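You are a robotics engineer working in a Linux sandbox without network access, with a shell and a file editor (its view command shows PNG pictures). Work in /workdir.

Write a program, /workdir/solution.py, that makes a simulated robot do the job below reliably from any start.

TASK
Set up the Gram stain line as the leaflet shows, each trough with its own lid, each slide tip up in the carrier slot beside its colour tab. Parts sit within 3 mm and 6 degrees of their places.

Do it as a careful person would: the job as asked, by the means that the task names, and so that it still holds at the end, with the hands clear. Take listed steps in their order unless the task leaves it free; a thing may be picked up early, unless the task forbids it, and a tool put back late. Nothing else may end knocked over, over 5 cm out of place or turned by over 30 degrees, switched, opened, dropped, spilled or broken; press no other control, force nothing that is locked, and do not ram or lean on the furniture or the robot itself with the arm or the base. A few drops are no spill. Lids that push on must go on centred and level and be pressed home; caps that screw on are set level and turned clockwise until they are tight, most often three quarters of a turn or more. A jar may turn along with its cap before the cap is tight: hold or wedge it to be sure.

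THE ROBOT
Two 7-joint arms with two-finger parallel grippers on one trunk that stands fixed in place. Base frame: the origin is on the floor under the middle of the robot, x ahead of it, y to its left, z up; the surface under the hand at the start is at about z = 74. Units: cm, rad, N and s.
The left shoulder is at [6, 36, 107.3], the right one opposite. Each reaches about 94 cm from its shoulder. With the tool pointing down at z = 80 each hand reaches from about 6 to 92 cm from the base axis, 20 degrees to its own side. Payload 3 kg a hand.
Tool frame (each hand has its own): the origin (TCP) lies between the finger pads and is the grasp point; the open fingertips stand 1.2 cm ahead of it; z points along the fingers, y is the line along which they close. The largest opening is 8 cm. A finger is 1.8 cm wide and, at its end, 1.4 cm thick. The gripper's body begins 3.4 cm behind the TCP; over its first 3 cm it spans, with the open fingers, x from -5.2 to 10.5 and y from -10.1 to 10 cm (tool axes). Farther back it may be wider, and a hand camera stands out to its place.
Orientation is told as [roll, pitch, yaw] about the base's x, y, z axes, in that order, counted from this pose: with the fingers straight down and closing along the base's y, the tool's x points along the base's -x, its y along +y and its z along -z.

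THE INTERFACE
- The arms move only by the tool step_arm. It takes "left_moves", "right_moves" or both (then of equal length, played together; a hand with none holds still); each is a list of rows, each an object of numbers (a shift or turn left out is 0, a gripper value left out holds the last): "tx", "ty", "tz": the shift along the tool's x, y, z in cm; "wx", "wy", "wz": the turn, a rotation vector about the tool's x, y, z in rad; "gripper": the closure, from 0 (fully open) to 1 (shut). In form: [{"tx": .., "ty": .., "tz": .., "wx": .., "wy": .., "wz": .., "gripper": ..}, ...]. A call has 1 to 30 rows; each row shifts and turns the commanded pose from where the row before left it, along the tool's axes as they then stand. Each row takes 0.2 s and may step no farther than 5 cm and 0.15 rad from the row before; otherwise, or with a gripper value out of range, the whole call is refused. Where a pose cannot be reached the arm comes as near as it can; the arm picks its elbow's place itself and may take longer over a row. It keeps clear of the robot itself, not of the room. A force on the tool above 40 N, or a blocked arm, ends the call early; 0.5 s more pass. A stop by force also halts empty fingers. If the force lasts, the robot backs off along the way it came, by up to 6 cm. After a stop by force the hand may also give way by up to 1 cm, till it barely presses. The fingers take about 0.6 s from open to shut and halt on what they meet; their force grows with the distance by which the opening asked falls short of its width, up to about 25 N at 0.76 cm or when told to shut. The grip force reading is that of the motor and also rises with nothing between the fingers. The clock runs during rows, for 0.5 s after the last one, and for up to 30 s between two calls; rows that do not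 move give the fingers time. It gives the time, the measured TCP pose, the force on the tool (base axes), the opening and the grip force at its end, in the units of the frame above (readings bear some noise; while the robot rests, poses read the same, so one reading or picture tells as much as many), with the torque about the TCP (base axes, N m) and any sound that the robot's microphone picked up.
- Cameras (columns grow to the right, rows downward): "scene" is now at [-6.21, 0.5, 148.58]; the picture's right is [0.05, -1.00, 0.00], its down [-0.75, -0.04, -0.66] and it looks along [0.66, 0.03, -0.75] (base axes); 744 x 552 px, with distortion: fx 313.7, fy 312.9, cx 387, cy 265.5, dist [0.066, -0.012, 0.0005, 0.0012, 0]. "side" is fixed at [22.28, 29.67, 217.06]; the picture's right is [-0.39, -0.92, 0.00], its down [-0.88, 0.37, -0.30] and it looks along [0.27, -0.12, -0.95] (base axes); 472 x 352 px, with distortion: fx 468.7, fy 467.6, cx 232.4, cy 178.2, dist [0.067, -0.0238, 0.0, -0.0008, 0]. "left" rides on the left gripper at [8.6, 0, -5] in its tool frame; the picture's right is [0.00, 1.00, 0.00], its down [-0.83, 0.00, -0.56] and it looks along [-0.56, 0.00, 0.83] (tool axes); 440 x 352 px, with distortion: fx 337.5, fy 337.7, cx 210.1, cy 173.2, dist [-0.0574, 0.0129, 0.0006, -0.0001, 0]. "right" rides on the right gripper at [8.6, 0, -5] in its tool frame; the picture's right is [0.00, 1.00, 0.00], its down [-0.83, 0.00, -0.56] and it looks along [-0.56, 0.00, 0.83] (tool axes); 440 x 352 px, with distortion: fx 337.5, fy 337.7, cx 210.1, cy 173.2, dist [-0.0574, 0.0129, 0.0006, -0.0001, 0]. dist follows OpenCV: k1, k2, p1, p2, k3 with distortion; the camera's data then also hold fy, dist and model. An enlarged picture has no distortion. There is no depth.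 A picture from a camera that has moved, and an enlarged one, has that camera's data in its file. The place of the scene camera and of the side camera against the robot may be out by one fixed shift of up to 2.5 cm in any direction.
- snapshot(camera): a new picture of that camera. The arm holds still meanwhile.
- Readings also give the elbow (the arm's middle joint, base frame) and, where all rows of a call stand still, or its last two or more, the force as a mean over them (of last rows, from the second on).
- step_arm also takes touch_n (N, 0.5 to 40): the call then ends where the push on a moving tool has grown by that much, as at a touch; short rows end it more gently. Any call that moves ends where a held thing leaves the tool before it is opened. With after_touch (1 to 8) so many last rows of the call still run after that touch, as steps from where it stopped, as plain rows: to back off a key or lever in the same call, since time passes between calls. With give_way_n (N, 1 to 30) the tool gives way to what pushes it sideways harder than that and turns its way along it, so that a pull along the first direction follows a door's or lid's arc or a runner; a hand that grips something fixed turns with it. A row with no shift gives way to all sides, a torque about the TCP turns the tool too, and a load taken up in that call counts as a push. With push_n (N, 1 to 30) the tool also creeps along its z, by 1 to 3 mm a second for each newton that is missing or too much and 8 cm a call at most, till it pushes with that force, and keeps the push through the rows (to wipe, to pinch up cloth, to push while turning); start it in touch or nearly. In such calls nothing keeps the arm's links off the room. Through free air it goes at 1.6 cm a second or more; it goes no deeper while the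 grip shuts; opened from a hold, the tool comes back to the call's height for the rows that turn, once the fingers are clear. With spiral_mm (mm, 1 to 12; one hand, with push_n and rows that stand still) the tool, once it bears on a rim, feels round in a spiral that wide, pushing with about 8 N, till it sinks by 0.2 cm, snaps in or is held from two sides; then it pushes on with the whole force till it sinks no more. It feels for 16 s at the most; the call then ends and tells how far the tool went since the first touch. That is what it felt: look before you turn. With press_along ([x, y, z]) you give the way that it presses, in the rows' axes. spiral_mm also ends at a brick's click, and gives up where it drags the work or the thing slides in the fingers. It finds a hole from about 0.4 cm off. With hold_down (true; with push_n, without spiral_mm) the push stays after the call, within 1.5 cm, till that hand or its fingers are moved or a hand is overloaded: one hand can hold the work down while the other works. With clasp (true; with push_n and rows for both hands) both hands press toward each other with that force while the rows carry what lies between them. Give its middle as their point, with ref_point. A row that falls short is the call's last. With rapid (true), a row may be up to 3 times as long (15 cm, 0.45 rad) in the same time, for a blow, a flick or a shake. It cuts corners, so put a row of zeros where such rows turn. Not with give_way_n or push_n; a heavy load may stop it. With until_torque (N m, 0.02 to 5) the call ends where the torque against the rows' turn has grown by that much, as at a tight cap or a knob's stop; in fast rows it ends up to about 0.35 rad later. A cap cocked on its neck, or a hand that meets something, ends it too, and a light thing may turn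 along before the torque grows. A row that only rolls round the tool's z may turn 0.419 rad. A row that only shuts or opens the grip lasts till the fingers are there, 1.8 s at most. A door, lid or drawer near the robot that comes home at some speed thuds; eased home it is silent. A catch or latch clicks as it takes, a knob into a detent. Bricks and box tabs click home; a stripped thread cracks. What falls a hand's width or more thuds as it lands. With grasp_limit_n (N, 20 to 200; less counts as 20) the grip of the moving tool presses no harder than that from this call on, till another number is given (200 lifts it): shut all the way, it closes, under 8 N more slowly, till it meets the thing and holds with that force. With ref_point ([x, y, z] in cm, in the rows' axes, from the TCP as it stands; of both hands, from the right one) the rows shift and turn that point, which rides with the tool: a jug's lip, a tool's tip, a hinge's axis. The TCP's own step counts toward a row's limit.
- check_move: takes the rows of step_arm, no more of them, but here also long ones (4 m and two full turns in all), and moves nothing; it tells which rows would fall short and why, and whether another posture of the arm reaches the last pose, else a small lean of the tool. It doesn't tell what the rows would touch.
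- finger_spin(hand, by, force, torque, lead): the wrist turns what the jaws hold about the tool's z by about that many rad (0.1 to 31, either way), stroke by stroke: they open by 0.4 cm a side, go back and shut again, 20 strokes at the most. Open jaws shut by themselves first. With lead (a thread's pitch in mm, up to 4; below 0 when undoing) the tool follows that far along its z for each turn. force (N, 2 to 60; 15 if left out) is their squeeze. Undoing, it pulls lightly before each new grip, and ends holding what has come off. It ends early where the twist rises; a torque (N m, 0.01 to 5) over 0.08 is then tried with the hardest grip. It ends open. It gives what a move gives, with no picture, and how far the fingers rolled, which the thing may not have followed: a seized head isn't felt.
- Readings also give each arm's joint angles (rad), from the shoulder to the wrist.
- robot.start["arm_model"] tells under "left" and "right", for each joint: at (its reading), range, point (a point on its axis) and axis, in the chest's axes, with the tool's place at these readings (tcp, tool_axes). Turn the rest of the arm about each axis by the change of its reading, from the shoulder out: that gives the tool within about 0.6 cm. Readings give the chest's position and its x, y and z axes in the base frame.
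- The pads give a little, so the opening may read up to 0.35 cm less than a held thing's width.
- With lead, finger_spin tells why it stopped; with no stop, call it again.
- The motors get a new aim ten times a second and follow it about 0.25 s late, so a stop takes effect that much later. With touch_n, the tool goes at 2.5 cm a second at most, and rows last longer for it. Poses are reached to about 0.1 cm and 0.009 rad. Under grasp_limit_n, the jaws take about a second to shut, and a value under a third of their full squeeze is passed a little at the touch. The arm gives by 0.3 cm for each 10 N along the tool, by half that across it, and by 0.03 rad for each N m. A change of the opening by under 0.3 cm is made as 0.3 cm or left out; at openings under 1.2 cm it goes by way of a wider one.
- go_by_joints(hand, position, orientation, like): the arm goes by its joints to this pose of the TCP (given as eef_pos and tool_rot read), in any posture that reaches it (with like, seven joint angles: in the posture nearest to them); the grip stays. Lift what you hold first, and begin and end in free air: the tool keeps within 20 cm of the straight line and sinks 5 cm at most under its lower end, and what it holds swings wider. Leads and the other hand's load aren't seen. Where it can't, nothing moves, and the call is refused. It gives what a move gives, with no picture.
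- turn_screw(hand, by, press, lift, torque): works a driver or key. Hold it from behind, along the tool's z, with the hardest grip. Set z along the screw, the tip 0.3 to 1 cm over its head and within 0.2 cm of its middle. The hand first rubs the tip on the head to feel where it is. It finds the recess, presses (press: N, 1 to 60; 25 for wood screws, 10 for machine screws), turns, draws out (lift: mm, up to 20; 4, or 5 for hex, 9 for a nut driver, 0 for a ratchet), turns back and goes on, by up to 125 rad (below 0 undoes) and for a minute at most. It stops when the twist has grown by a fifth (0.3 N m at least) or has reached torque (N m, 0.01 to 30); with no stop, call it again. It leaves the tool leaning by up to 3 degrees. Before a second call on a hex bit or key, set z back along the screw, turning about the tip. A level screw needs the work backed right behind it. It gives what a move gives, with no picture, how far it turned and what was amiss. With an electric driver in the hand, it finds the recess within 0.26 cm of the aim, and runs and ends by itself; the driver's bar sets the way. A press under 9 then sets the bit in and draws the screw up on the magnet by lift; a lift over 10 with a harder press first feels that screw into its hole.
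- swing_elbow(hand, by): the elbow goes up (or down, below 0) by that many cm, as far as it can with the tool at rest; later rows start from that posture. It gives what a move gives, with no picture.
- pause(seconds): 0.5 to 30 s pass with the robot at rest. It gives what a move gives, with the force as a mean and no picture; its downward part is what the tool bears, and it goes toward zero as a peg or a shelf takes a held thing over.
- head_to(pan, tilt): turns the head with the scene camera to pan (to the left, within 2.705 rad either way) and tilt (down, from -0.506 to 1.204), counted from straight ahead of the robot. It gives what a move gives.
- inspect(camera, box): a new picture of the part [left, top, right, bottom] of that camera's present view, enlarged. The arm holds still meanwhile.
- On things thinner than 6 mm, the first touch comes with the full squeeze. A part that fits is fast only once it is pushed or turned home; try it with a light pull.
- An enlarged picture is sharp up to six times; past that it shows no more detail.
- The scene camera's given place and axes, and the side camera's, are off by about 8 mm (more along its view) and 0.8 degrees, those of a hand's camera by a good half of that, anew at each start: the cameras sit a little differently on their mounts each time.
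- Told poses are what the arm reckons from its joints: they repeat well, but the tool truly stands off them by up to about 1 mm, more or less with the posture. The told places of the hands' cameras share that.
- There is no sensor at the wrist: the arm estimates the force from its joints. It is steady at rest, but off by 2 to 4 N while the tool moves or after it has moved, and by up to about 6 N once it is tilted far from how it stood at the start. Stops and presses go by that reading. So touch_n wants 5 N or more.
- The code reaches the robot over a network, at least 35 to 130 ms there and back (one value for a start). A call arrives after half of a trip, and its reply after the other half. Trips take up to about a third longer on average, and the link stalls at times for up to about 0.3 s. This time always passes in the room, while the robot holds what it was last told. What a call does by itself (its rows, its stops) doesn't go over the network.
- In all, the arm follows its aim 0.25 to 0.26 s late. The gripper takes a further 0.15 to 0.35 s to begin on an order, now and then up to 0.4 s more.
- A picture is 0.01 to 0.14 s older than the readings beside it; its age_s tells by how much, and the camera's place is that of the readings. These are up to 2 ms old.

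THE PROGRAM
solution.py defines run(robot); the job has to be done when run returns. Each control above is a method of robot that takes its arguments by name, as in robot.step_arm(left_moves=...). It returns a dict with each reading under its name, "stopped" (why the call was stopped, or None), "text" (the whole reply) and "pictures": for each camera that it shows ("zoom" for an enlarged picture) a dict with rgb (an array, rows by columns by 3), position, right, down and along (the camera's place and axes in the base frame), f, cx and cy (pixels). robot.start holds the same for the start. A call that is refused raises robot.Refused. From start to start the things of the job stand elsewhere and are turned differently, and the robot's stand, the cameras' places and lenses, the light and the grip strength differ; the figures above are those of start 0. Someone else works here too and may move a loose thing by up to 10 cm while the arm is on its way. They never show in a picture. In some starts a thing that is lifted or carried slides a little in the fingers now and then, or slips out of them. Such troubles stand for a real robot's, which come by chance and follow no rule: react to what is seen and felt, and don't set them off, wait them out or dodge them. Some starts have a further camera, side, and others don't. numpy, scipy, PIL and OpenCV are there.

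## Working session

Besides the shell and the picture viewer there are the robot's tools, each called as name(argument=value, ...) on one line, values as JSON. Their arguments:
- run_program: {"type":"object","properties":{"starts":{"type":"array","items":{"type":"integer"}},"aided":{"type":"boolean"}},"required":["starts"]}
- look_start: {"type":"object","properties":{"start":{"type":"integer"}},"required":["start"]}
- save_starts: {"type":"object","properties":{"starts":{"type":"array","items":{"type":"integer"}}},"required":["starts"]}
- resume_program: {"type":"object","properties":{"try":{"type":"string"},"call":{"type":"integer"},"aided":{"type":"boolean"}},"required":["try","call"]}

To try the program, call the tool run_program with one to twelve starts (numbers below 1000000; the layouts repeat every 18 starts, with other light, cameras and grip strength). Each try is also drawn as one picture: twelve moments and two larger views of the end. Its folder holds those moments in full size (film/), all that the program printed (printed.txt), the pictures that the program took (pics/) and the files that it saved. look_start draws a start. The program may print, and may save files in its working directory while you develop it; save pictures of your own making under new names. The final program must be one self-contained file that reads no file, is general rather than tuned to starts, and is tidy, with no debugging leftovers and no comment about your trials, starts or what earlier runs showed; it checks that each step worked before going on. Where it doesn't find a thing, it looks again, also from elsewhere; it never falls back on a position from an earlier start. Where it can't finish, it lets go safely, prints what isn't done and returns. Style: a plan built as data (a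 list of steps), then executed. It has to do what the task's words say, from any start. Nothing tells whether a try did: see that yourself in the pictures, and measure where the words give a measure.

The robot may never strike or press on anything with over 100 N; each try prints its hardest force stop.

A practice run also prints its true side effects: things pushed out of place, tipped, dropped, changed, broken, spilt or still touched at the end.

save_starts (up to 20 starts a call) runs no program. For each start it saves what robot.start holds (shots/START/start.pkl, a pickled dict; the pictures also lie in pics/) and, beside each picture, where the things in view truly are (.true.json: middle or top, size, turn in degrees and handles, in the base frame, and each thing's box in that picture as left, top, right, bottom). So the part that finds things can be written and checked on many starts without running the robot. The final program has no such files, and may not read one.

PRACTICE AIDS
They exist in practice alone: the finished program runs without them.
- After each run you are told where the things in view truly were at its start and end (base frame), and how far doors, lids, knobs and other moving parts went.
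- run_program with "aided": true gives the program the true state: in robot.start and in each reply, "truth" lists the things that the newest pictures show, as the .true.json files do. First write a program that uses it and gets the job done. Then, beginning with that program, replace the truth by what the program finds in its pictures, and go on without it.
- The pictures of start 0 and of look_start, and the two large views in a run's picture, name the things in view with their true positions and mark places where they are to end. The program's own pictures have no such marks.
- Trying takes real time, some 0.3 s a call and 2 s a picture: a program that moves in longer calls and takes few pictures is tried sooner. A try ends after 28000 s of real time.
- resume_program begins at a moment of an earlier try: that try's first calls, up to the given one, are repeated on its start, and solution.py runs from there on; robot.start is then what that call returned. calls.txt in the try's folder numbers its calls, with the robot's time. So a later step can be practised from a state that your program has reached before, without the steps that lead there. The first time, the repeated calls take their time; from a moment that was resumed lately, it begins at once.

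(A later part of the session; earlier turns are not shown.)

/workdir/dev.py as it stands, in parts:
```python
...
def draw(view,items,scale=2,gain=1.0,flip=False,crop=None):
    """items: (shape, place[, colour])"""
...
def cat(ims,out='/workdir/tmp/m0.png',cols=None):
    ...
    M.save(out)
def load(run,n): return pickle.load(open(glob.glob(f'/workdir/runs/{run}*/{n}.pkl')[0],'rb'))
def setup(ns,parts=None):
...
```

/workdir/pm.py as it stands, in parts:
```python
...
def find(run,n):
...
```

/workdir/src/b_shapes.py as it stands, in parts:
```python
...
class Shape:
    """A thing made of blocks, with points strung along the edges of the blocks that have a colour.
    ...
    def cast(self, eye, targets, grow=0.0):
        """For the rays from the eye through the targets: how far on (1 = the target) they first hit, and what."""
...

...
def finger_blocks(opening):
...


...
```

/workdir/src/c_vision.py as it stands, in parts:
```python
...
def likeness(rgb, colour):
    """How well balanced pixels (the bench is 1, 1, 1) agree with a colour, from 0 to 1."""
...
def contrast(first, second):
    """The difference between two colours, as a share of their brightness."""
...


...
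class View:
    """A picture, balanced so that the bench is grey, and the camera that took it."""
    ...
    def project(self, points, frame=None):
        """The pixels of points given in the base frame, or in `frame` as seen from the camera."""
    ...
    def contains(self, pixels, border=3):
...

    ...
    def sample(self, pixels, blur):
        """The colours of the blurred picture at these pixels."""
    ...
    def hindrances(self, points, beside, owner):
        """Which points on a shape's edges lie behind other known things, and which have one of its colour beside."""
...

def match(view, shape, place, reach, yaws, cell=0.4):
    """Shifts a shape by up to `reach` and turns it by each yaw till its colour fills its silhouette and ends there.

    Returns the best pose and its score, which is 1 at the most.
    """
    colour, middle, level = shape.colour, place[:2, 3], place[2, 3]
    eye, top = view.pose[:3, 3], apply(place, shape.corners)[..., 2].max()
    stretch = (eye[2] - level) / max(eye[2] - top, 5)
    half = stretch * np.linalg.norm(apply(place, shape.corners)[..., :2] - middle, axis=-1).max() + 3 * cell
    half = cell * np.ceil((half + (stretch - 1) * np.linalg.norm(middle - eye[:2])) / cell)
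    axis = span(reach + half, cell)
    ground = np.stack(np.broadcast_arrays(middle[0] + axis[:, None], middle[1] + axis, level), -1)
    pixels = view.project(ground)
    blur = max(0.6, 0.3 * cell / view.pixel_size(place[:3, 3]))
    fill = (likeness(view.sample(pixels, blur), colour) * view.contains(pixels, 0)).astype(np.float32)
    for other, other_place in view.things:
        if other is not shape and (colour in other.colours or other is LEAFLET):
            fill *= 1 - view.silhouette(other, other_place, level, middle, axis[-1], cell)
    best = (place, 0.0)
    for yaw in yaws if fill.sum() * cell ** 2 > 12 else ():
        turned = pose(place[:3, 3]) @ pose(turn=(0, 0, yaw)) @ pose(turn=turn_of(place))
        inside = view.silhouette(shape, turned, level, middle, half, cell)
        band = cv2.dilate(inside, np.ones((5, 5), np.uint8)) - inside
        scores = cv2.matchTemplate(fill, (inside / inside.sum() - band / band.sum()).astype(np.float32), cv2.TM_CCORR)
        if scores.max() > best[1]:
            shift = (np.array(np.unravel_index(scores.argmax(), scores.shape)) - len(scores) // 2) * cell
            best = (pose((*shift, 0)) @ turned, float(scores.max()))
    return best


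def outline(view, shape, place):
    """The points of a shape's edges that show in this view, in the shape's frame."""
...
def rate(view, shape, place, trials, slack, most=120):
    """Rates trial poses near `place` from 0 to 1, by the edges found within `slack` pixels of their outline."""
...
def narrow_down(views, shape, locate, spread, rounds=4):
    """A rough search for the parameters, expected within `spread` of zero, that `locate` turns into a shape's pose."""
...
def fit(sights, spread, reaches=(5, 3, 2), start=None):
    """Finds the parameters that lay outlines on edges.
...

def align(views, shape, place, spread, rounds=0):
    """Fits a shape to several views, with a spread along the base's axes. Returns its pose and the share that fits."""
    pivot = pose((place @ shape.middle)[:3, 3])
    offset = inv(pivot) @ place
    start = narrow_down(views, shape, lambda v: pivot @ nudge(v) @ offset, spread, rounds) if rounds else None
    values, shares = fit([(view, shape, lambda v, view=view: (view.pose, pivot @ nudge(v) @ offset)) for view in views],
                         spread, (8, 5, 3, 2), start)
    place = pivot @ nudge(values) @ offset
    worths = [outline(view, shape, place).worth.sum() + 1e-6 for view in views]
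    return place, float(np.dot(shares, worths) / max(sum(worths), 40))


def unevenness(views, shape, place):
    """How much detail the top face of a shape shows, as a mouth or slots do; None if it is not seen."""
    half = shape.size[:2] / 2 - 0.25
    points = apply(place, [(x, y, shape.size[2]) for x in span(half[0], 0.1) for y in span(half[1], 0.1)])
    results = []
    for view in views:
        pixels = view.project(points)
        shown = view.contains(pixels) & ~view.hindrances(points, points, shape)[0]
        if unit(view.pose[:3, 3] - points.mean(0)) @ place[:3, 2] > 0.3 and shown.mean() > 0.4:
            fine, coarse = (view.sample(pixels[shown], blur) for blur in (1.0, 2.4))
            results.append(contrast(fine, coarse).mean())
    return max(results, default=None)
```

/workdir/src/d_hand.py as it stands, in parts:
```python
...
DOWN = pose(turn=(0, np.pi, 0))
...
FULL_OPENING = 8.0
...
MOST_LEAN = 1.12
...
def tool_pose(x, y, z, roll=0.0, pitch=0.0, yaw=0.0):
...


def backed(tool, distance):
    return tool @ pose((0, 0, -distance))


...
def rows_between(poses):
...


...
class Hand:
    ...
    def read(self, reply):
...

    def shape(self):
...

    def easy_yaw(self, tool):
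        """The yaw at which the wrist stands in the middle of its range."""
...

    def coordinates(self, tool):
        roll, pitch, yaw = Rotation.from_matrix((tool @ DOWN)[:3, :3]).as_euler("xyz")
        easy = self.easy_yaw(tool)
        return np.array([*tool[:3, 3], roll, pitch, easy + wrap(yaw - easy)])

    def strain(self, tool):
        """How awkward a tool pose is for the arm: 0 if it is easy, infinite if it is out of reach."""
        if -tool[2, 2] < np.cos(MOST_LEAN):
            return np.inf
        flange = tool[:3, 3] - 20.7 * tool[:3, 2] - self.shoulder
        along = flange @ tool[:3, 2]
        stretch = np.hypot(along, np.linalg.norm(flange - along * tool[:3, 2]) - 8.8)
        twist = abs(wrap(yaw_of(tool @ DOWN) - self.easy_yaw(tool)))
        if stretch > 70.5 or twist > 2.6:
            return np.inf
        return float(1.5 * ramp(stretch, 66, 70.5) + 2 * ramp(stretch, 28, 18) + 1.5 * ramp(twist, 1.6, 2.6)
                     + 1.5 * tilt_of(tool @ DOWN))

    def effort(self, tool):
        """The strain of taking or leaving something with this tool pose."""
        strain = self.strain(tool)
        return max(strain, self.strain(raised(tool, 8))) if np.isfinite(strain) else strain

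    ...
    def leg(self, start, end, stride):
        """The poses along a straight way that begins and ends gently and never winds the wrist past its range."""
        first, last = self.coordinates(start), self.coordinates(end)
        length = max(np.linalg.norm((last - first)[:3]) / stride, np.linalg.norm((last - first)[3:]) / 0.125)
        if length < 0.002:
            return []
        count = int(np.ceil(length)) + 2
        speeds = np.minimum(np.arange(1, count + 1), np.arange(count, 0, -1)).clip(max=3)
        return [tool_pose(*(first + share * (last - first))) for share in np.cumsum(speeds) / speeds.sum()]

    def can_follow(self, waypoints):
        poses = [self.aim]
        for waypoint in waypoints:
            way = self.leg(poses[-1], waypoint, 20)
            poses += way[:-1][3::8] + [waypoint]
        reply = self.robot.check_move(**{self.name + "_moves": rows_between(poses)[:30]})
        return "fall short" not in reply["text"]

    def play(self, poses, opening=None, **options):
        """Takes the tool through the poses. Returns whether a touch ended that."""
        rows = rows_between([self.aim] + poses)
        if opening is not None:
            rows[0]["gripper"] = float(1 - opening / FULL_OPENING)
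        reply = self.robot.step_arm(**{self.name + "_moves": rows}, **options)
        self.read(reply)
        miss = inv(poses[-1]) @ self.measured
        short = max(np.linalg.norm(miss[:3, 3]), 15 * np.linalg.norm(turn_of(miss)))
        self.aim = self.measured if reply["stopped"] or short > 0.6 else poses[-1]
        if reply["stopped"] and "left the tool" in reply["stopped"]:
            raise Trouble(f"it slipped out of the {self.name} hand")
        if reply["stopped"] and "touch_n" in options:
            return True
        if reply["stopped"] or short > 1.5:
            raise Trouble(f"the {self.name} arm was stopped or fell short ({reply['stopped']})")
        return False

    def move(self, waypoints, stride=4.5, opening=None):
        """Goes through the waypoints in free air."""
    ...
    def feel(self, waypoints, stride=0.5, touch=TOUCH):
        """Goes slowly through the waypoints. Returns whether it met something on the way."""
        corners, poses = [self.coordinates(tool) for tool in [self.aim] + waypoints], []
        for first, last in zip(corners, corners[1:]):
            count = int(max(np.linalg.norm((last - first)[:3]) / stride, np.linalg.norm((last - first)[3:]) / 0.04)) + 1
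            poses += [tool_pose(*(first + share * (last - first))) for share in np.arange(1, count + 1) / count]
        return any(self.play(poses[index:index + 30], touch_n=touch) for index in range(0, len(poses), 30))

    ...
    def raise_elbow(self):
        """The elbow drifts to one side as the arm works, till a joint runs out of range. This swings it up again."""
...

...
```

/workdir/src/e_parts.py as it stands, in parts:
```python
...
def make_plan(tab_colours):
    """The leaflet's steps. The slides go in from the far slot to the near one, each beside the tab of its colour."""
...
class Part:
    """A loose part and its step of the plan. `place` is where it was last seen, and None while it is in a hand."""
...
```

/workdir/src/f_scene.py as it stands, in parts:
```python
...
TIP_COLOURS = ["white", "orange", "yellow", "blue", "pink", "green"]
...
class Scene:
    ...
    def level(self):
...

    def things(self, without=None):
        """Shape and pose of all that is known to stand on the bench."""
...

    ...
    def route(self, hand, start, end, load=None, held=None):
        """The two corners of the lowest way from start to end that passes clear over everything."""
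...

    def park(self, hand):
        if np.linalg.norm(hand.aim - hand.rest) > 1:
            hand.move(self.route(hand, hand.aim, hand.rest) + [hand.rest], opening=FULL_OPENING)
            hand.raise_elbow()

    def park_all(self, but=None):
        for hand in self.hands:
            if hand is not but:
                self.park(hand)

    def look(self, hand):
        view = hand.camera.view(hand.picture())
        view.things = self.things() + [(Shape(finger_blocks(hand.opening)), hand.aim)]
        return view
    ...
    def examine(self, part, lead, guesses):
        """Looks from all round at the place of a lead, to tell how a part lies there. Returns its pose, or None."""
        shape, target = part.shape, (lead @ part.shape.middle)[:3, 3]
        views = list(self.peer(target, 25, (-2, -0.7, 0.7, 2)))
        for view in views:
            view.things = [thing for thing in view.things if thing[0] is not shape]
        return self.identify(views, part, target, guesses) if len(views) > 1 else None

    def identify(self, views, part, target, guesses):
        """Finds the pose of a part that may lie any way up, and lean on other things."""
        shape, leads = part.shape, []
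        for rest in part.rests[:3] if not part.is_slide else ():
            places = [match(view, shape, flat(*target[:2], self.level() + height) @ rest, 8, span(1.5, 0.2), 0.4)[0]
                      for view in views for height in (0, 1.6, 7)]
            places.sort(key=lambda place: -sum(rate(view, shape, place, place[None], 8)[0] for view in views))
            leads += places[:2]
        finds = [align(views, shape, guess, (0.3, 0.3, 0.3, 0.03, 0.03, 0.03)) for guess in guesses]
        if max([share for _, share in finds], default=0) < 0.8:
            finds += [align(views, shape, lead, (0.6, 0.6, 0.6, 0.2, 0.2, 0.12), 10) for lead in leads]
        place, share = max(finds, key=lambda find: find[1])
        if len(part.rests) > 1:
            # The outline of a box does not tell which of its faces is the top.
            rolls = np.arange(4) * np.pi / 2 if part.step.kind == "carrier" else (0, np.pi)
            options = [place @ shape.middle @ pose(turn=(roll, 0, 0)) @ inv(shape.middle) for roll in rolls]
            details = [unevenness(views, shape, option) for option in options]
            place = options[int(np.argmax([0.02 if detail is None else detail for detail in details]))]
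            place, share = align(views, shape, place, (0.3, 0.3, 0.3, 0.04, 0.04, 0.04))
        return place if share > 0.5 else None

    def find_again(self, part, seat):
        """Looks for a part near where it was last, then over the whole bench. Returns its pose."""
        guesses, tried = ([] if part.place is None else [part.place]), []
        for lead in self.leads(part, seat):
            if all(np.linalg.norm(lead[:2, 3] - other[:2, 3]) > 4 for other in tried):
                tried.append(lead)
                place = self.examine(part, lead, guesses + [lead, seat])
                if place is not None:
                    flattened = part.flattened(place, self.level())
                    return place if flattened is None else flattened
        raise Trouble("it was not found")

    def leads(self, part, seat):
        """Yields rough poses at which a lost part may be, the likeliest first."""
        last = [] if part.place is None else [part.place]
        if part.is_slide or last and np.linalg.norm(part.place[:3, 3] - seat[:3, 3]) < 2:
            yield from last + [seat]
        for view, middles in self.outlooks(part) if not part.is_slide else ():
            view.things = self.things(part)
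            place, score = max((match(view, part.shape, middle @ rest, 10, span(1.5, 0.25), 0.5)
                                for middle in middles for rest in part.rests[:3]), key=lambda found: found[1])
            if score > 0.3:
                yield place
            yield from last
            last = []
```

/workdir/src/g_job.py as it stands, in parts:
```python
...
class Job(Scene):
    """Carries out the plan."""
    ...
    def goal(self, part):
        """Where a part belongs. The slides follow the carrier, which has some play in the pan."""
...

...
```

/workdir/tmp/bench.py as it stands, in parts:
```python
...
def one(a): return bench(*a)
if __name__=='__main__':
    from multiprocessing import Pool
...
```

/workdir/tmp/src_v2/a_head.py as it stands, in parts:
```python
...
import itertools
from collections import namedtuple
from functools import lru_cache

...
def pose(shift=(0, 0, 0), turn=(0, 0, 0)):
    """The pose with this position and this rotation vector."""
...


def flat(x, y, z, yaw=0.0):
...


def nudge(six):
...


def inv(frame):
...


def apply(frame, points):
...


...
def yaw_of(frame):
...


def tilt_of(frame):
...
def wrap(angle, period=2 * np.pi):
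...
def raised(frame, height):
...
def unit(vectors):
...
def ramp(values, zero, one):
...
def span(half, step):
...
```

View /workdir/tmp/m0.png

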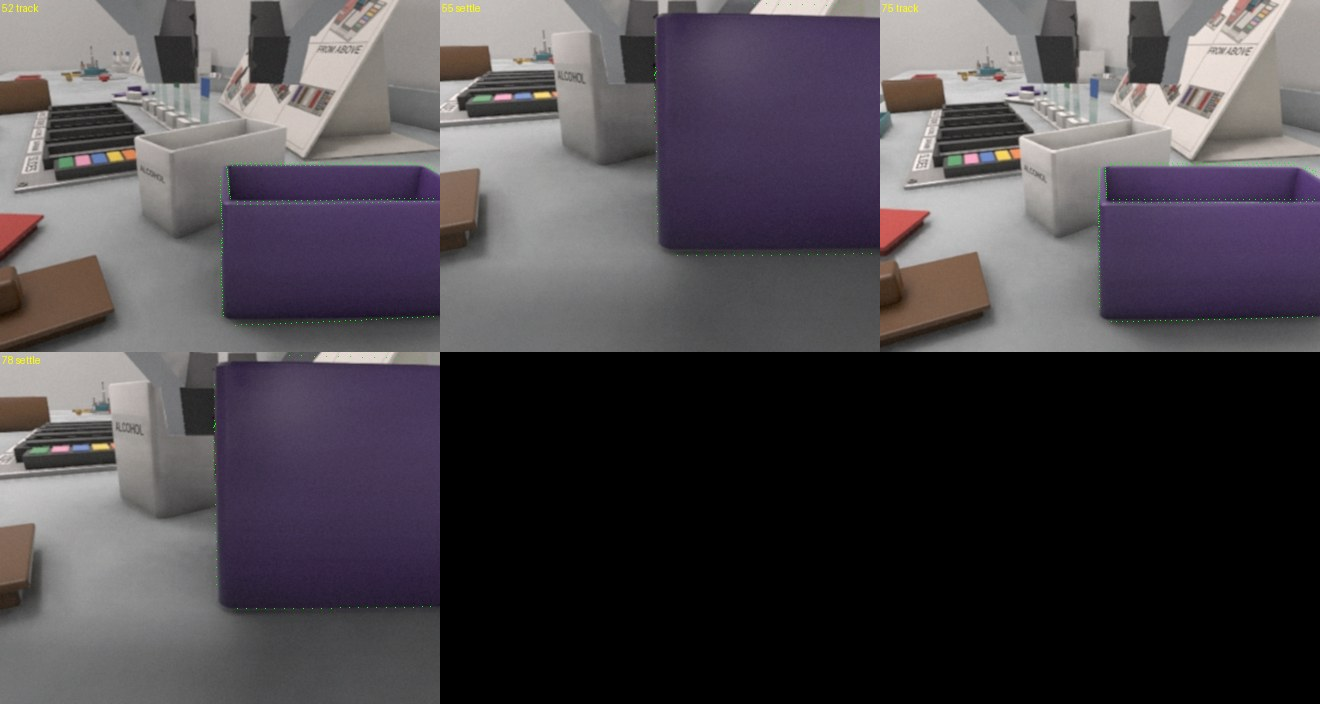

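```bash
cd /workdir && cat > tmp/idb.py <<'E'
"""offline identification on the dumped views"""
from dev import *
setup(globals())
class Fake:
    Refused=KeyError
    start=start(0)
def case(f):
    d=pickle.load(open(f,'rb')); j=Job(Fake()); j.rack=d['rack']
    j.parts={(s.kind,s.colour):Part(s) for s in make_plan(TIP_COLOURS)}
    views=[]
    for dv in d['views']:
        v=View.__new__(View); v.__dict__.update(dv); v.rgb=dv['rgb'].astype(np.float32); v.blurred={}
        v.things=[(globals()[t] if isinstance(t,str) else j.parts[t].shape if isinstance(t,tuple) else Shape(finger_blocks(t)),pl) for t,pl in dv['things']]
        for t,pl in dv['things']:
            if isinstance(t,tuple): j.parts[t].place=pl
        views.append(v)
    return j,j.parts[d['key']],views,d
def files(pat='*'): return sorted(glob.glob('/workdir/runs/%s/id_*.pk'%pat))
def name(f): return f.split('/')[-2].replace('_start','s')+':'+f[f.rindex('_')+1:-3]
def byname(n):
    r,k=n.split(':'); a,b=r.split('s'); return '/workdir/runs/%s_start%s/id_%03d.pk'%(a,b,int(k))
def error(part,place,t): return np.linalg.norm((place@part.shape.middle)[:3,3]-t['centre']), np.degrees(tilt_of(place))-t.get('tilt',0)
if __name__=='__main__':
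    ims=[]
    for n in sys.argv[1:]:
        j,part,views,d=case(byname(n)); print(n,d['truth'])
        ims+=[draw(v,[(part.shape,d['result'])] if d['result'] is not None else [],1,1.3,flip=True) for v in views]+[Image.new('RGB',(10,10))]*(4-len(views))
    cat(ims,cols=4)
E
ls runs/011_start16/id_* runs/011_start17/id_* | xargs -n1 basename | tr '\n' ' '; ls runs/011_start24/id_* | head -7; du -sh runs; df -h . | tail -1
```

```text
id_079.pk id_120.pk id_170.pk id_194.pk id_276.pk id_312.pk id_371.pk id_400.pk id_436.pk id_467.pk id_499.pk id_094.pk id_147.pk id_172.pk id_275.pk id_322.pk id_340.pk id_361.pk id_382.pk id_406.pk runs/011_start24/id_072.pk
runs/011_start24/id_097.pk
runs/011_start24/id_1025.pk
runs/011_start24/id_1060.pk
runs/011_start24/id_1092.pk
runs/011_start24/id_1127.pk
runs/011_start24/id_1162.pk
2.9G	runs
/dev/vda        252G  4.8G   77G   6% /
```

```bash
cd /workdir && ls runs/011_start24/id_[0-9][0-9][0-9].pk | head -8 | xargs -n1 basename | tr '\n' ' '; ./py tmp/idb.py 011s16:371 011s17:322 011s24:238
```

```text
id_072.pk id_097.pk id_117.pk id_144.pk id_168.pk id_228.pk id_275.pk id_308.pk 011s16:371 {'name': 'red trough lid', 'centre': [45.5, -27.2, 76.1], 'size': [4.8, 10.8, 2.6], 'yaw': -82.0, 'tilt': 10, 'foot_top_z': [73.9, 78.3]}
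011s17:322 {'name': 'slide carrier', 'centre': [27.1, -7.9, 1.8], 'size': [3.6, 9.9, 3.4], 'yaw': 163.0, 'tilt': 90, 'foot_top_z': [0.0, 3.6]}Traceback (most recent call last):
  File "/workdir/tmp/idb.py", line 26, in <module>
    j,part,views,d=case(byname(n)); print(n,d['truth'])
                   ~~~~^^^^^^^^^^^
  File "/workdir/tmp/idb.py", line 8, in case
    d=pickle.load(open(f,'rb')); j=Job(Fake()); j.rack=d['rack']
                  ~~~~^^^^^^^^
FileNotFoundError: [Errno 2] No such file or directory: '/workdir/runs/011_start24/id_238.pk'
```

```bash
cd /workdir && ./py tmp/idb.py 011s16:371 011s17:322 011s24:228
```

```text
011s16:371 {'name': 'red trough lid', 'centre': [45.5, -27.2, 76.1], 'size': [4.8, 10.8, 2.6], 'yaw': -82.0, 'tilt': 10, 'foot_top_z': [73.9, 78.3]}
011s17:322 {'name': 'slide carrier', 'centre': [27.1, -7.9, 1.8], 'size': [3.6, 9.9, 3.4], 'yaw': 163.0, 'tilt': 90, 'foot_top_z': [0.0, 3.6]}
011s24:228 {'name': 'white stain trough', 'centre': [69.5, -0.7, 78.1], 'size': [4.8, 10.8, 6.0], 'yaw': 27.0, 'tilt': 90, 'foot_top_z': [75.7, 80.5]}
```

View /workdir/tmp/m0.png

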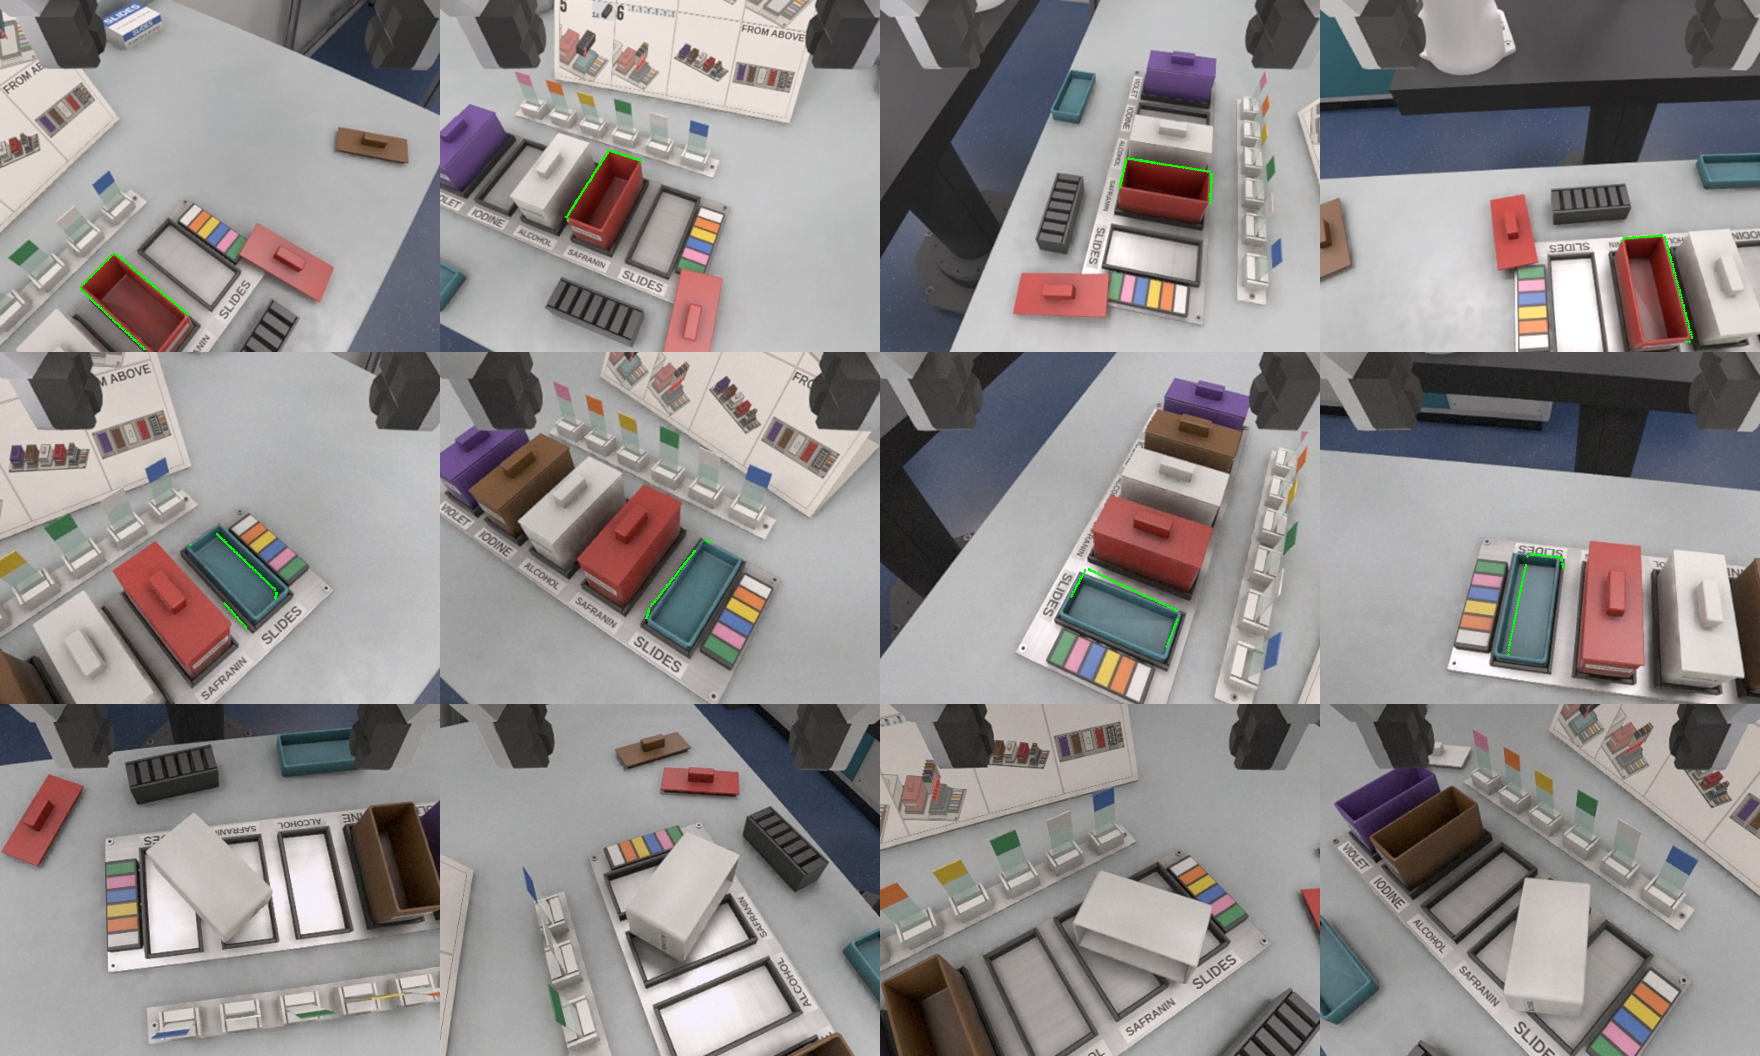

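```bash
cd /workdir && ls runs/011_start24/id_*.pk | awk -F'id_' '{n=$2+0; if (n>320 && n!=531 && n!=566) print}' | head -100 > tmp/dups.txt; ls runs/011_start24/id_[3-6]*.pk | xargs -n1 basename | tr '\n' ' '; cat > tmp/a8.py <<'E'
from tmp.idb import *
def fill(views,shape,place):
    pts=np.array([b.low+(b.high-b.low)*np.array(f) for b in shape.blocks if b.colour==shape.colour for f in itertools.product((.15,.38,.62,.85),repeat=3)])
    w=apply(place,pts); out=[]
    for v in views:
        px=v.project(w); ok=v.contains(px)&~v.hindrances(w,w,shape)[0]
        out+=list(likeness(v.sample(px,1.0),shape.colour)[ok])
    return np.mean(out) if out else 0
seen=0
for f in files('011*'):
    if '_start24' in f and int(name(f).split(':')[1]) not in (72,228,275,531,566): continue
    j,part,views,d=case(f)
    if d['result'] is None: continue
    pl,sh=align(views,part.shape,d['result'],(.05,.05,.05,.005,.005,.005))
    hs=''
    if part.step.kind=='lid':
        H=Shape([part.shape.blocks[-1]],creased=True); hs='handle %.2f'%align(views,H,pl,(.01,.01,.01,.001,.001,.001))[1]
    print(name(f),part.name,'err %.2f %.0f'%error(part,pl,d['truth']),'share %.2f fill %.2f'%(sh,fill(views,part.shape,pl)),hs,'worth %.0f'%sum(outline(v,part.shape,pl).worth.sum() for v in views))
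E
./py tmp/a8.py
```

```text
id_308.pk id_344.pk id_377.pk id_413.pk id_446.pk id_479.pk id_538.pk id_585.pk id_620.pk id_655.pk id_689.pk 011s15:092 brown trough err 0.16 2 share 0.81 fill 0.91  worth 298
011s15:133 white trough err 0.10 0 share 0.94 fill 0.75  worth 240
011s15:203 brown lid err 0.12 -1 share 0.90 fill 1.00 handle 0.51 worth 206
011s15:243 white lid err 0.07 -4 share 0.86 fill 1.00 handle 0.67 worth 222
011s15:266 white lid err 0.10 -1 share 0.91 fill 1.00 handle 0.76 worth 217
011s15:336 black carrier err 0.12 1 share 0.95 fill 0.98  worth 152
011s16:079 purple trough err 0.16 0 share 0.83 fill 0.99  worth 301
011s16:170 red trough err 0.14 -10 share 0.66 fill 0.99  worth 154
011s16:194 red trough err 0.14 0 share 0.90 fill 0.99  worth 277
011s16:276 purple lid err 0.13 0 share 0.93 fill 1.00 handle 0.42 worth 213
011s16:312 white lid err 0.12 0 share 0.76 fill 0.97 handle 0.74 worth 125
011s16:371 red lid err 18.16 -9 share 0.99 fill 0.98 handle 0.00 worth 84
011s16:400 teal drip pan err 0.08 0 share 0.90 fill 0.95  worth 169
011s16:436 black carrier err 0.06 -0 share 0.92 fill 0.95  worth 73
011s17:094 brown trough err 0.18 -0 share 0.82 fill 0.87  worth 305
011s17:147 red trough err 0.19 0 share 0.86 fill 0.96  worth 329
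011s17:172 red trough err 0.15 0 share 0.89 fill 0.94  worth 312
011s17:275 teal drip pan err 0.12 1 share 0.82 fill 0.94  worth 230
011s17:322 black carrier err 80.75 -7 share 0.62 fill 0.17  worth 91
011s17:406 black carrier err 80.10 -2 share 0.56 fill 0.34  worth 115
011s18:081 purple trough err 0.12 -0 share 0.87 fill 1.00  worth 256
011s18:139 red trough err 0.06 0 share 0.88 fill 0.97  worth 286
011s18:178 white lid err 0.10 1 share 0.93 fill 0.99 handle 0.74 worth 207
011s18:219 red lid err 0.05 0 share 0.94 fill 1.00 handle 0.57 worth 210
011s18:276 black carrier err 0.05 0 share 0.91 fill 0.91  worth 186
011s18:338 purple trough err 0.12 0 share 0.78 fill 0.97  worth 295
011s18:370 brown trough err 0.10 0 share 0.75 fill 0.90  worth 302
011s18:396 brown trough err 0.04 0 share 0.80 fill 0.93  worth 258
011s18:450 brown trough err 0.05 0 share 0.85 fill 0.91  worth 302
011s18:483 brown trough err 0.08 0 share 0.87 fill 0.90  worth 302
011s18:516 brown trough err 0.05 0 share 0.82 fill 0.91  worth 302
011s18:566 purple lid err 0.06 0 share 0.90 fill 1.00 handle 0.43 worth 213
011s18:608 brown lid err 0.10 0 share 0.85 fill 0.99 handle 0.40 worth 210
011s24:072 purple trough err 0.14 0 share 0.78 fill 0.92  worth 329
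011s24:275 red trough err 0.13 1 share 0.93 fill 0.95  worth 300
011s26:075 purple trough err 0.14 -0 share 0.85 fill 1.00  worth 266
011s26:135 brown trough err 0.07 2 share 0.87 fill 0.82  worth 181
011s26:177 white trough err 0.11 0 share 0.88 fill 0.99  worth 222
011s26:234 red trough err 0.11 -0 share 0.90 fill 1.00  worth 266
```

```bash
cd /workdir && cat > tmp/a9.py <<'E'
from tmp.idb import *
def plain(views,shape,place):
    pts=np.array([(s*x,y,1.0) for s in (-1,1) for x in np.arange(3.5,5.21,.1) for y in span(2.2,.1)])
    w=apply(place,pts); out=[]
    for v in views:
        px=v.project(w); ok=v.contains(px)&~v.hindrances(w,w,shape)[0]&(shape.cast(apply(inv(place),v.pose[:3,3]),pts+(0,0,.02),0.0)[0]>1)
        if ok.mean()>.4: out.append(contrast(v.sample(px[ok],1.0),v.sample(px[ok],2.4)).mean())
    return np.array(out)
for f in files('011*'):
    if '_start24' in f and int(name(f).split(':')[1]) not in (72,228,275,538,585): continue
    j,part,views,d=case(f)
    for c in ('purple','brown','white','red'):
        t,l=j.parts['trough',c],j.parts['lid',c]
        if t.place is None or np.linalg.norm(t.place[:3,3]-j.goal(t)[:3,3])>.3 or np.linalg.norm(d['target'][:2]-t.place[:2,3])>14: continue
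        on=l.place is not None and np.linalg.norm(l.place[:3,3]-j.goal(l)[:3,3])<.3
        keep=[v.things for v in views]
        for v in views: v.things=[x for x in v.things if x[0] is not l.shape]
        pl,sh=align(views,l.shape,j.goal(l),(.1,.1,.1,.01,.01,.01))
        ms=align(views,t.shape,j.goal(t),(.1,.1,.1,.01,.01,.01))[1]
        print(name(f),c,'ON ' if on else 'off','lid share %.2f trough share %.2f'%(sh,ms),plain(views,l.shape,pl))
        for v,k in zip(views,keep): v.things=k
E
./py tmp/a9.py | sort -k3,3 -k2,2
```

```text
011s17:275 brown ON  lid share 0.98 trough share 0.75 [0.011 0.007 0.017 0.019]
011s15:243 purple ON  lid share 0.93 trough share 0.71 [0.022 0.02  0.014 0.011]
011s15:266 purple ON  lid share 0.92 trough share 0.72 [0.023 0.018 0.014 0.012]
011s16:312 purple ON  lid share 0.95 trough share 0.74 [0.04  0.036]
011s16:467 purple ON  lid share 0.99 trough share 0.84 [0.022 0.017 0.02  0.027]
011s16:499 purple ON  lid share 0.98 trough share 0.82 [0.022 0.017 0.019 0.027]
011s15:336 red ON  lid share 0.99 trough share 0.80 [0.031 0.039 0.034 0.018]
011s16:436 red ON  lid share 0.64 trough share 0.88 [0.092 0.081]
011s17:275 red ON  lid share 0.97 trough share 0.71 [0.016 0.039 0.033 0.025]
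011s17:322 red ON  lid share 0.95 trough share 0.92 [0.033 0.039 0.037 0.03 ]
011s17:340 red ON  lid share 0.95 trough share 0.73 [0.02  0.033 0.034 0.025]
011s17:406 red ON  lid share 0.95 trough share 0.71 [0.021 0.032 0.036 0.025]
011s18:276 red ON  lid share 0.91 trough share 0.78 [0.008 0.019 0.037 0.034]
011s16:400 white ON  lid share 0.87 trough share 0.67 [0.008 0.02  0.023]
011s16:467 white ON  lid share 0.95 trough share 0.96 [0.012 0.018 0.018 0.012]
011s16:499 white ON  lid share 0.96 trough share 0.95 [0.012 0.019 0.018 0.012]
011s17:275 white ON  lid share 0.92 trough share 0.77 [0.01  0.01  0.017 0.013]
011s17:322 white ON  lid share 0.96 trough share 0.93 [0.012 0.021 0.025 0.014]
011s18:276 white ON  lid share 0.91 trough share 0.67 [0.004 0.004 0.007 0.013]
011s18:396 white ON  lid share 0.95 trough share 0.73 [0.006 0.016 0.014 0.006]
011s16:120 purple off lid share 0.85 trough share 0.92 [0.06  0.051 0.044 0.058]
011s17:094 purple off lid share 0.20 trough share 0.50 [0.04  0.071 0.041 0.014]
011s18:396 purple off lid share 0.71 trough share 0.93 [0.039 0.038 0.033 0.044]
011s26:135 purple off lid share 0.75 trough share 0.93 [0.056 0.069 0.061 0.05 ]
011s26:234 purple off lid share 0.69 trough share 0.95 [0.049 0.057 0.051 0.036]
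011s16:371 red off lid share 0.97 trough share 0.93 [0.075 0.088 0.118 0.091]
011s18:219 red off lid share 0.71 trough share 0.92 [0.043 0.065 0.079 0.054]
011s18:178 white off lid share 0.72 trough share 0.94 [0.047 0.055 0.045 0.029]
```

```bash
cd /workdir && awk '$1>=313 && $1<=331' runs/011_start16/log.txt | cut -c1-250 | head -30;  awk '$1>=903 && $1<=921' runs/011_start16/log.txt | cut -c1-250 | head -30; awk '$1>=548 && $1<=650' runs/011_start16/log.txt | grep "check \|choose\|detour" | cut -c1-250 | head
```

```text
313.1   #160 l 1  [48.38, 18.9, 97.73] [-0.302, -0.159, -0.251] F [0.9, 0.2, 1.0] o 0.0   
313.1 CHAOS red trough
314.3   #161 l 1  [48.38, 18.9, 97.73] [-0.302, -0.159, -0.251] F [0.8, 0.1, 1.0] o 1.21   
316.4   #162 l 7  [47.77, 21.49, 105.24] [-0.302, -0.159, -0.251] F [0.3, -1.3, -0.1] o 1.21   
316.4 release left red trough ('[48.84 17.18 92.76|0.302 0.157 2.889]', 'TRUE [57.0, 27.9, 77.0] yaw -89.0 tilt 95 z [74.0, 80.0]') (0.0s)
316.4 recover left red trough  (0.0s)
319.2   #163 l 11  [32.03, 50.07, 104.03] [-0.002, 0.0, -0.002] F [0.6, -0.8, 0.5] o 8.01   
326.5   #166 l 27  [62.76, 29.08, 91.97] [0.0, -0.006, -2.943] F [0.0, -0.6, 1.3] o 8.01   
330.2   #169 l 14  [57.75, 33.49, 92.03] [0.005, 0.0, -1.635] F [0.0, -0.2, -0.3] o 8.01   
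330.2 IDENT red trough 2 target [57.38 27.99 76.38] (array([56.91, 27.82, 76.92]), 'tilt 85') TRUE [57.0, 27.9, 77.0] yaw -89.0 tilt 95 z [74.0, 80.0] (12s)
330.2 find_again red trough [54.87 30.00 76.65|1.480 0.062 0.746] (13.0s)
330.2 choose red trough None (0.4s)
903.4   #425 r 1  [51.15, -20.15, 96.04] [-0.011, -0.112, 0.002] F [-1.8, -0.9, 1.0] o 0.0   
903.4 CHAOS black carrier
904.6   #426 r 1  [51.15, -20.15, 96.04] [-0.011, -0.112, 0.002] F [-1.9, -1.0, 1.0] o 0.79   
906.6   #427 r 7  [50.23, -20.06, 104.02] [-0.011, -0.112, 0.002] F [-1.7, -1.4, 0.0] o 0.79   
906.6 release right black carrier ('[54.85 -20.20 92.09|-0.011 0.086 0.000]', 'TRUE [54.1, -20.4, 77.6] yaw -90.0 tilt 12 z [74.9, 80.3]') (0.0s)
906.6 recover right black carrier  (0.0s)
909.5   #428 r 11  [32.09, -50.08, 103.97] [0.002, -0.003, 0.006] F [-0.9, 1.2, 0.8] o 8.01   
910.5   #429 swing [-11.7, -33.5, 134.6] [-0.25, -0.826, -0.244, 2.855, -0.197, 1.101, -0.333]
915.8   #432 r 18  [58.4, -30.3, 89.07] [-0.003, -0.297, 1.787] F [-0.2, -0.8, 0.9] o 8.01   
920.8   #435 r 20  [66.24, -21.38, 89.08] [0.0, -0.3, 3.081] F [-1.3, -0.1, 0.8] o 8.01   
920.8 IDENT black carrier 2 target [ 56.35 -20.7   75.68] (array([ 54.06, -20.41,  77.56]), 'tilt 12') TRUE [54.1, -20.4, 77.6] yaw -90.0 tilt 12 z [74.9, 80.3] (12s)
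920.8 find_again black carrier [53.71 -20.40 75.90|0.005 0.209 -0.006] (12.6s)
920.8 choose black carrier ('right', 3.6, '[51.19 -20.15 78.39|0.000 -0.300 -0.000]', '[50.54 -20.40 80.26|0.005 -0.091 -0.007]') (5.8s)
548.8 choose purple lid ('left', 3.6, '[55.19 10.25 82.44|0.000 -0.300 -1.571]', '[66.23 40.58 76.64|0.000 -0.300 -0.746]') (1.7s)
583.9 choose white lid None (1.5s)
589.9 choose white lid ('left', 3.6, '[55.19 27.05 76.43|0.000 -0.000 -1.571]', '[60.45 21.48 76.43|0.000 -0.000 -1.563]') (7.9s)
589.9 detour white lid  (9.3s)
632.4 choose white lid None (2.5s)
643.4 choose white lid ('left', 3.6, '[55.19 27.05 76.52|0.000 0.100 -1.571]', '[60.17 21.43 76.52|0.000 0.100 -1.478]') (11.7s)
643.4 detour white lid  (13.8s)
```

```bash
cd /workdir && python - <<'E'
p='src/d_hand.py'; s=open(p).read()
s=s.replace('''def backed(tool, distance):''','''def leaning_pose(coordinates):
    """The tool pose with these coordinates: its position, its lean about x and y, and its twist about its own axis."""
    return pose(coordinates[:3], (*coordinates[3:5], 0)) @ flat(0, 0, 0, coordinates[5]) @ DOWN


def backed(tool, distance):''')
old=s[s.index('    def coordinates(self, tool):'):s.index('    def effort(self, tool):')]
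new='''    def coordinates(self, tool):
        """The coordinates of a tool pose, with the twist in the wrist's range."""
        upright, easy = tool @ DOWN, self.easy_yaw(tool)
        lean = tilt_of(upright) * unit(np.array([-upright[1, 2], upright[0, 2]]))
        return np.array([*tool[:3, 3], *lean, easy + wrap(yaw_of(pose(turn=(*-lean, 0)) @ upright) - easy)])

    def strain(self, tool):
        """How awkward a tool pose is for the arm: 0 if it is easy, infinite if it is out of reach."""
        if -tool[2, 2] < np.cos(MOST_LEAN):
            return np.inf
        flange = tool[:3, 3] - 20.7 * tool[:3, 2] - self.shoulder
        along = flange @ tool[:3, 2]
        stretch = np.hypot(along, np.linalg.norm(flange - along * tool[:3, 2]) - 8.8)
        across = -self.side * tool[1, 3] - 0.9 * (tool[0, 3] - 30)
        if stretch > 70.5 or across > 25:
            return np.inf
        twist = abs(self.coordinates(tool)[5] - self.easy_yaw(tool))
        return np.inf if twist > 2.6 else float(
            1.5 * ramp(stretch, 66, 70.5) + 2 * ramp(stretch, 28, 18) + 3 * ramp(across, 10, 25)
            + 1.5 * ramp(twist, 1.6, 2.6) + 1.5 * tilt_of(tool @ DOWN))

''' 
s=s.replace(old,new)
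s=s.replace("return [tool_pose(*(first + share * (last - first))) for share in np.cumsum","return [leaning_pose(first + share * (last - first)) for share in np.cumsum")
s=s.replace("poses += [tool_pose(*(first + share * (last - first))) for share in","poses += [leaning_pose(first + share * (last - first)) for share in")
old=s[s.index('    def can_follow(self'):s.index('    def play(self')]
new='''    def can_follow(self, waypoints):
        """Asks the robot whether the arm could go through the waypoints."""
        legs = [self.leg(start, end, 6) for start, end in zip([self.aim] + waypoints, waypoints)]
        skip = sum(map(len, legs)) // (30 - len(legs)) + 1
        poses = [self.aim] + [tool for leg in legs for tool in leg[::-skip][::-1]] + waypoints[-1:]
        return "fall short" not in self.robot.check_move(**{self.name + "_moves": rows_between(poses)})["text"]

    def unwind(self):
        """Brings an arm that is caught in an awkward posture to its rest, joint by joint."""
        position, orientation = map(float, self.rest[:3, 3]), (0.0, 0.0, 0.0)
        self.read(self.robot.go_by_joints(hand=self.name, position=list(position), orientation=list(orientation),
                                          like=self.robot.start[self.name + "_joint angles"]))
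        self.aim = self.measured

'''
s=s.replace(old,new)
s=s.replace('''        position, orientation = map(float, self.rest[:3, 3]), (0.0, 0.0, 0.0)
        self.read(self.robot.go_by_joints(hand=self.name, position=list(position), orientation=list(orientation),
''','''        self.read(self.robot.go_by_joints(hand=self.name, position=self.rest[:3, 3].tolist(), orientation=[0, 0, 0],
''')
open(p,'w').write(s)

p='src/f_scene.py'; s=open(p).read()
old=s[s.index('    def park(self, hand):'):s.index('    def park_all(self')]
new='''    def park(self, hand):
        if np.linalg.norm(hand.aim - hand.rest) < 1:
            return
        way = self.route(hand, hand.aim, hand.rest) + [hand.rest]
        try:
            hand.move(way, opening=FULL_OPENING)
        except Trouble:
            with suppress(Trouble):
                hand.move([raised(hand.aim, max(0, hand.rest[2, 3] - hand.aim[2, 3]))])
            hand.unwind()
        hand.raise_elbow()

'''
s=s.replace(old,new)
s=s.replace('''        shape, target = part.shape, (lead @ part.shape.middle)[:3, 3]
''','''        shape, target = part.shape, (lead @ part.shape.middle)[:3, 3]
''')
old=s[s.index('    def identify(self'):s.index('    def find_again(self')]
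new='''    def identify(self, views, part, target, guesses):
        """Finds the pose of a part that may lie any way up, and lean on other things."""
        shape = part.shape
        finds = [align(views, shape, guess, (0.3, 0.3, 0.3, 0.03, 0.03, 0.03)) for guess in guesses]
        for rest in part.rests[:3] if not part.is_slide and max(merit for _, merit in finds) < 0.8 else ():
            leads = [match(view, shape, flat(*target[:2], self.level() + height) @ rest, 8, span(1.5, 0.2), 0.4, wary)[0]
                     for view in views for height, wary in ((0, True), (1.6, True), (1.6, False), (7, True))]
            leads.sort(key=lambda lead: -sum(rate(view, shape, lead, lead[None], 8)[0] for view in views))
            finds += [align(views, shape, lead, (0.6, 0.6, 0.6, 0.2, 0.2, 0.12), 10) for lead in leads[:2]]
        place, merit = max(finds, key=lambda find: find[1])
        if len(part.rests) > 1:
            # The outline of a box does not tell which of its faces is the top.
            rolls = np.arange(4) * np.pi / 2 if part.step.kind == "carrier" else (0, np.pi)
            options = [place @ shape.middle @ pose(turn=(roll, 0, 0)) @ inv(shape.middle) for roll in rolls]
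            details = [unevenness(views, shape, option) for option in options]
            place = options[int(np.argmax([0.02 if detail is None else detail for detail in details]))]
            place, merit = align(views, shape, place, (0.3, 0.3, 0.3, 0.04, 0.04, 0.04))
        # An open trough has much the same outline as one with its lid on.
        covering = part.step.kind == "lid" and place[2, 3] > self.level() + 5
        return place if merit > (0.8 if covering else 0.55) else None

'''
s=s.replace(old,new)
s=s.replace('''        if part.is_slide or last and np.linalg.norm(part.place[:3, 3] - seat[:3, 3]) < 2:''','''        if part.is_slide or last and np.linalg.norm(part.place[:2, 3] - seat[:2, 3]) < 2:''')
open(p,'w').write(s)

p='src/a_head.py'; s=open(p).read()
s=s.replace("from collections import namedtuple\n","from collections import Counter, namedtuple\nfrom contextlib import suppress\n")
open(p,'w').write(s)

p='src/c_vision.py'; s=open(p).read()
s=s.replace('''def match(view, shape, place, reach, yaws, cell=0.4):''','''def match(view, shape, place, reach, yaws, cell=0.4, wary=True):''')
s=s.replace('''    Returns the best pose and its score, which is 1 at the most.
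''','''    If wary, it leaves out known things of that colour. Returns the best pose and its score, which is 1 at the most.
''')
s=s.replace("    for other, other_place in view.things:\n        if other is not shape and (colour","    for other, other_place in view.things if wary else ():\n        if other is not shape and (colour")
old=s[s.index('def align(views'):s.index('def unevenness(')]
new='''def align(views, shape, place, spread, rounds=0):
    """Fits a shape to several views, with a spread along the base's axes.

    Returns its pose and its merit: the share of the outline that fits, less if the colour within is wrong.
    """
    pivot = pose((place @ shape.middle)[:3, 3])
    offset = inv(pivot) @ place
    start = narrow_down(views, shape, lambda v: pivot @ nudge(v) @ offset, spread, rounds) if rounds else None
    values, shares = fit([(view, shape, lambda v, view=view: (view.pose, pivot @ nudge(v) @ offset)) for view in views],
                         spread, (8, 5, 3, 2), start)
    place = pivot @ nudge(values) @ offset
    worths = [outline(view, shape, place).worth.sum() + 1e-6 for view in views]
    body = shape.blocks[-1]
    points = apply(place, body.low + (body.high - body.low) * list(itertools.product((0.15, 0.4, 0.6, 0.85), repeat=3)))
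    fills = [0.5]
    for view in views:
        pixels = view.project(points)
        shown = view.contains(pixels) & ~view.hindrances(points, points, shape)[0]
        fills += list(likeness(view.sample(pixels, 1.0), shape.colour)[shown])
    return place, float(np.dot(shares, worths) / max(sum(worths), 40) * ramp(np.mean(fills), 0.1, 0.6))


'''
s=s.replace(old,new)
open(p,'w').write(s)
E
cat > tmp/a10.py <<'E'
from tmp.idb import *
from multiprocessing import Pool
def one(f):
    j,part,views,d=case(f); t=time.time()
    r=j.identify(views,part,d['target'],d['guesses'])
    return '%s %s %s true tilt %s z %s (%.0fs)'%(name(f),part.name,'None' if r is None else 'err %.2f %.0f'%error(part,r,d['truth']),d['truth'].get('tilt'),d['truth']['centre'][2],time.time()-t)
if __name__=='__main__':
    fs=[byname(n) for n in sys.argv[1:]] if ':' in sys.argv[1] else files(sys.argv[1])
    with Pool(2) as P:
        for r in P.imap(one,fs): print(r,flush=True)
E
./py tmp/a10.py 011s24:228 011s16:371 011s17:322 011s17:406 011s16:170 011s15:243 011s15:133 011s18:178
```

```text
011s24:228 white trough err 0.06 1 true tilt 90 z 78.1 (23s)
011s16:371 red lid err 18.16 -9 true tilt 10 z 76.1 (1s)
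011s17:322 black carrier None true tilt 90 z 1.8 (18s)
011s17:406 black carrier None true tilt 90 z 1.8 (18s)
011s16:170 red trough err 0.14 -10 true tilt 95 z 77.0 (11s)
011s15:243 white lid err 0.07 -4 true tilt 13 z 75.7 (1s)
011s15:133 white trough err 0.10 0 true tilt 0 z 77.0 (2s)
011s18:178 white lid err 0.10 1 true tilt 0 z 77.0 (7s)
```

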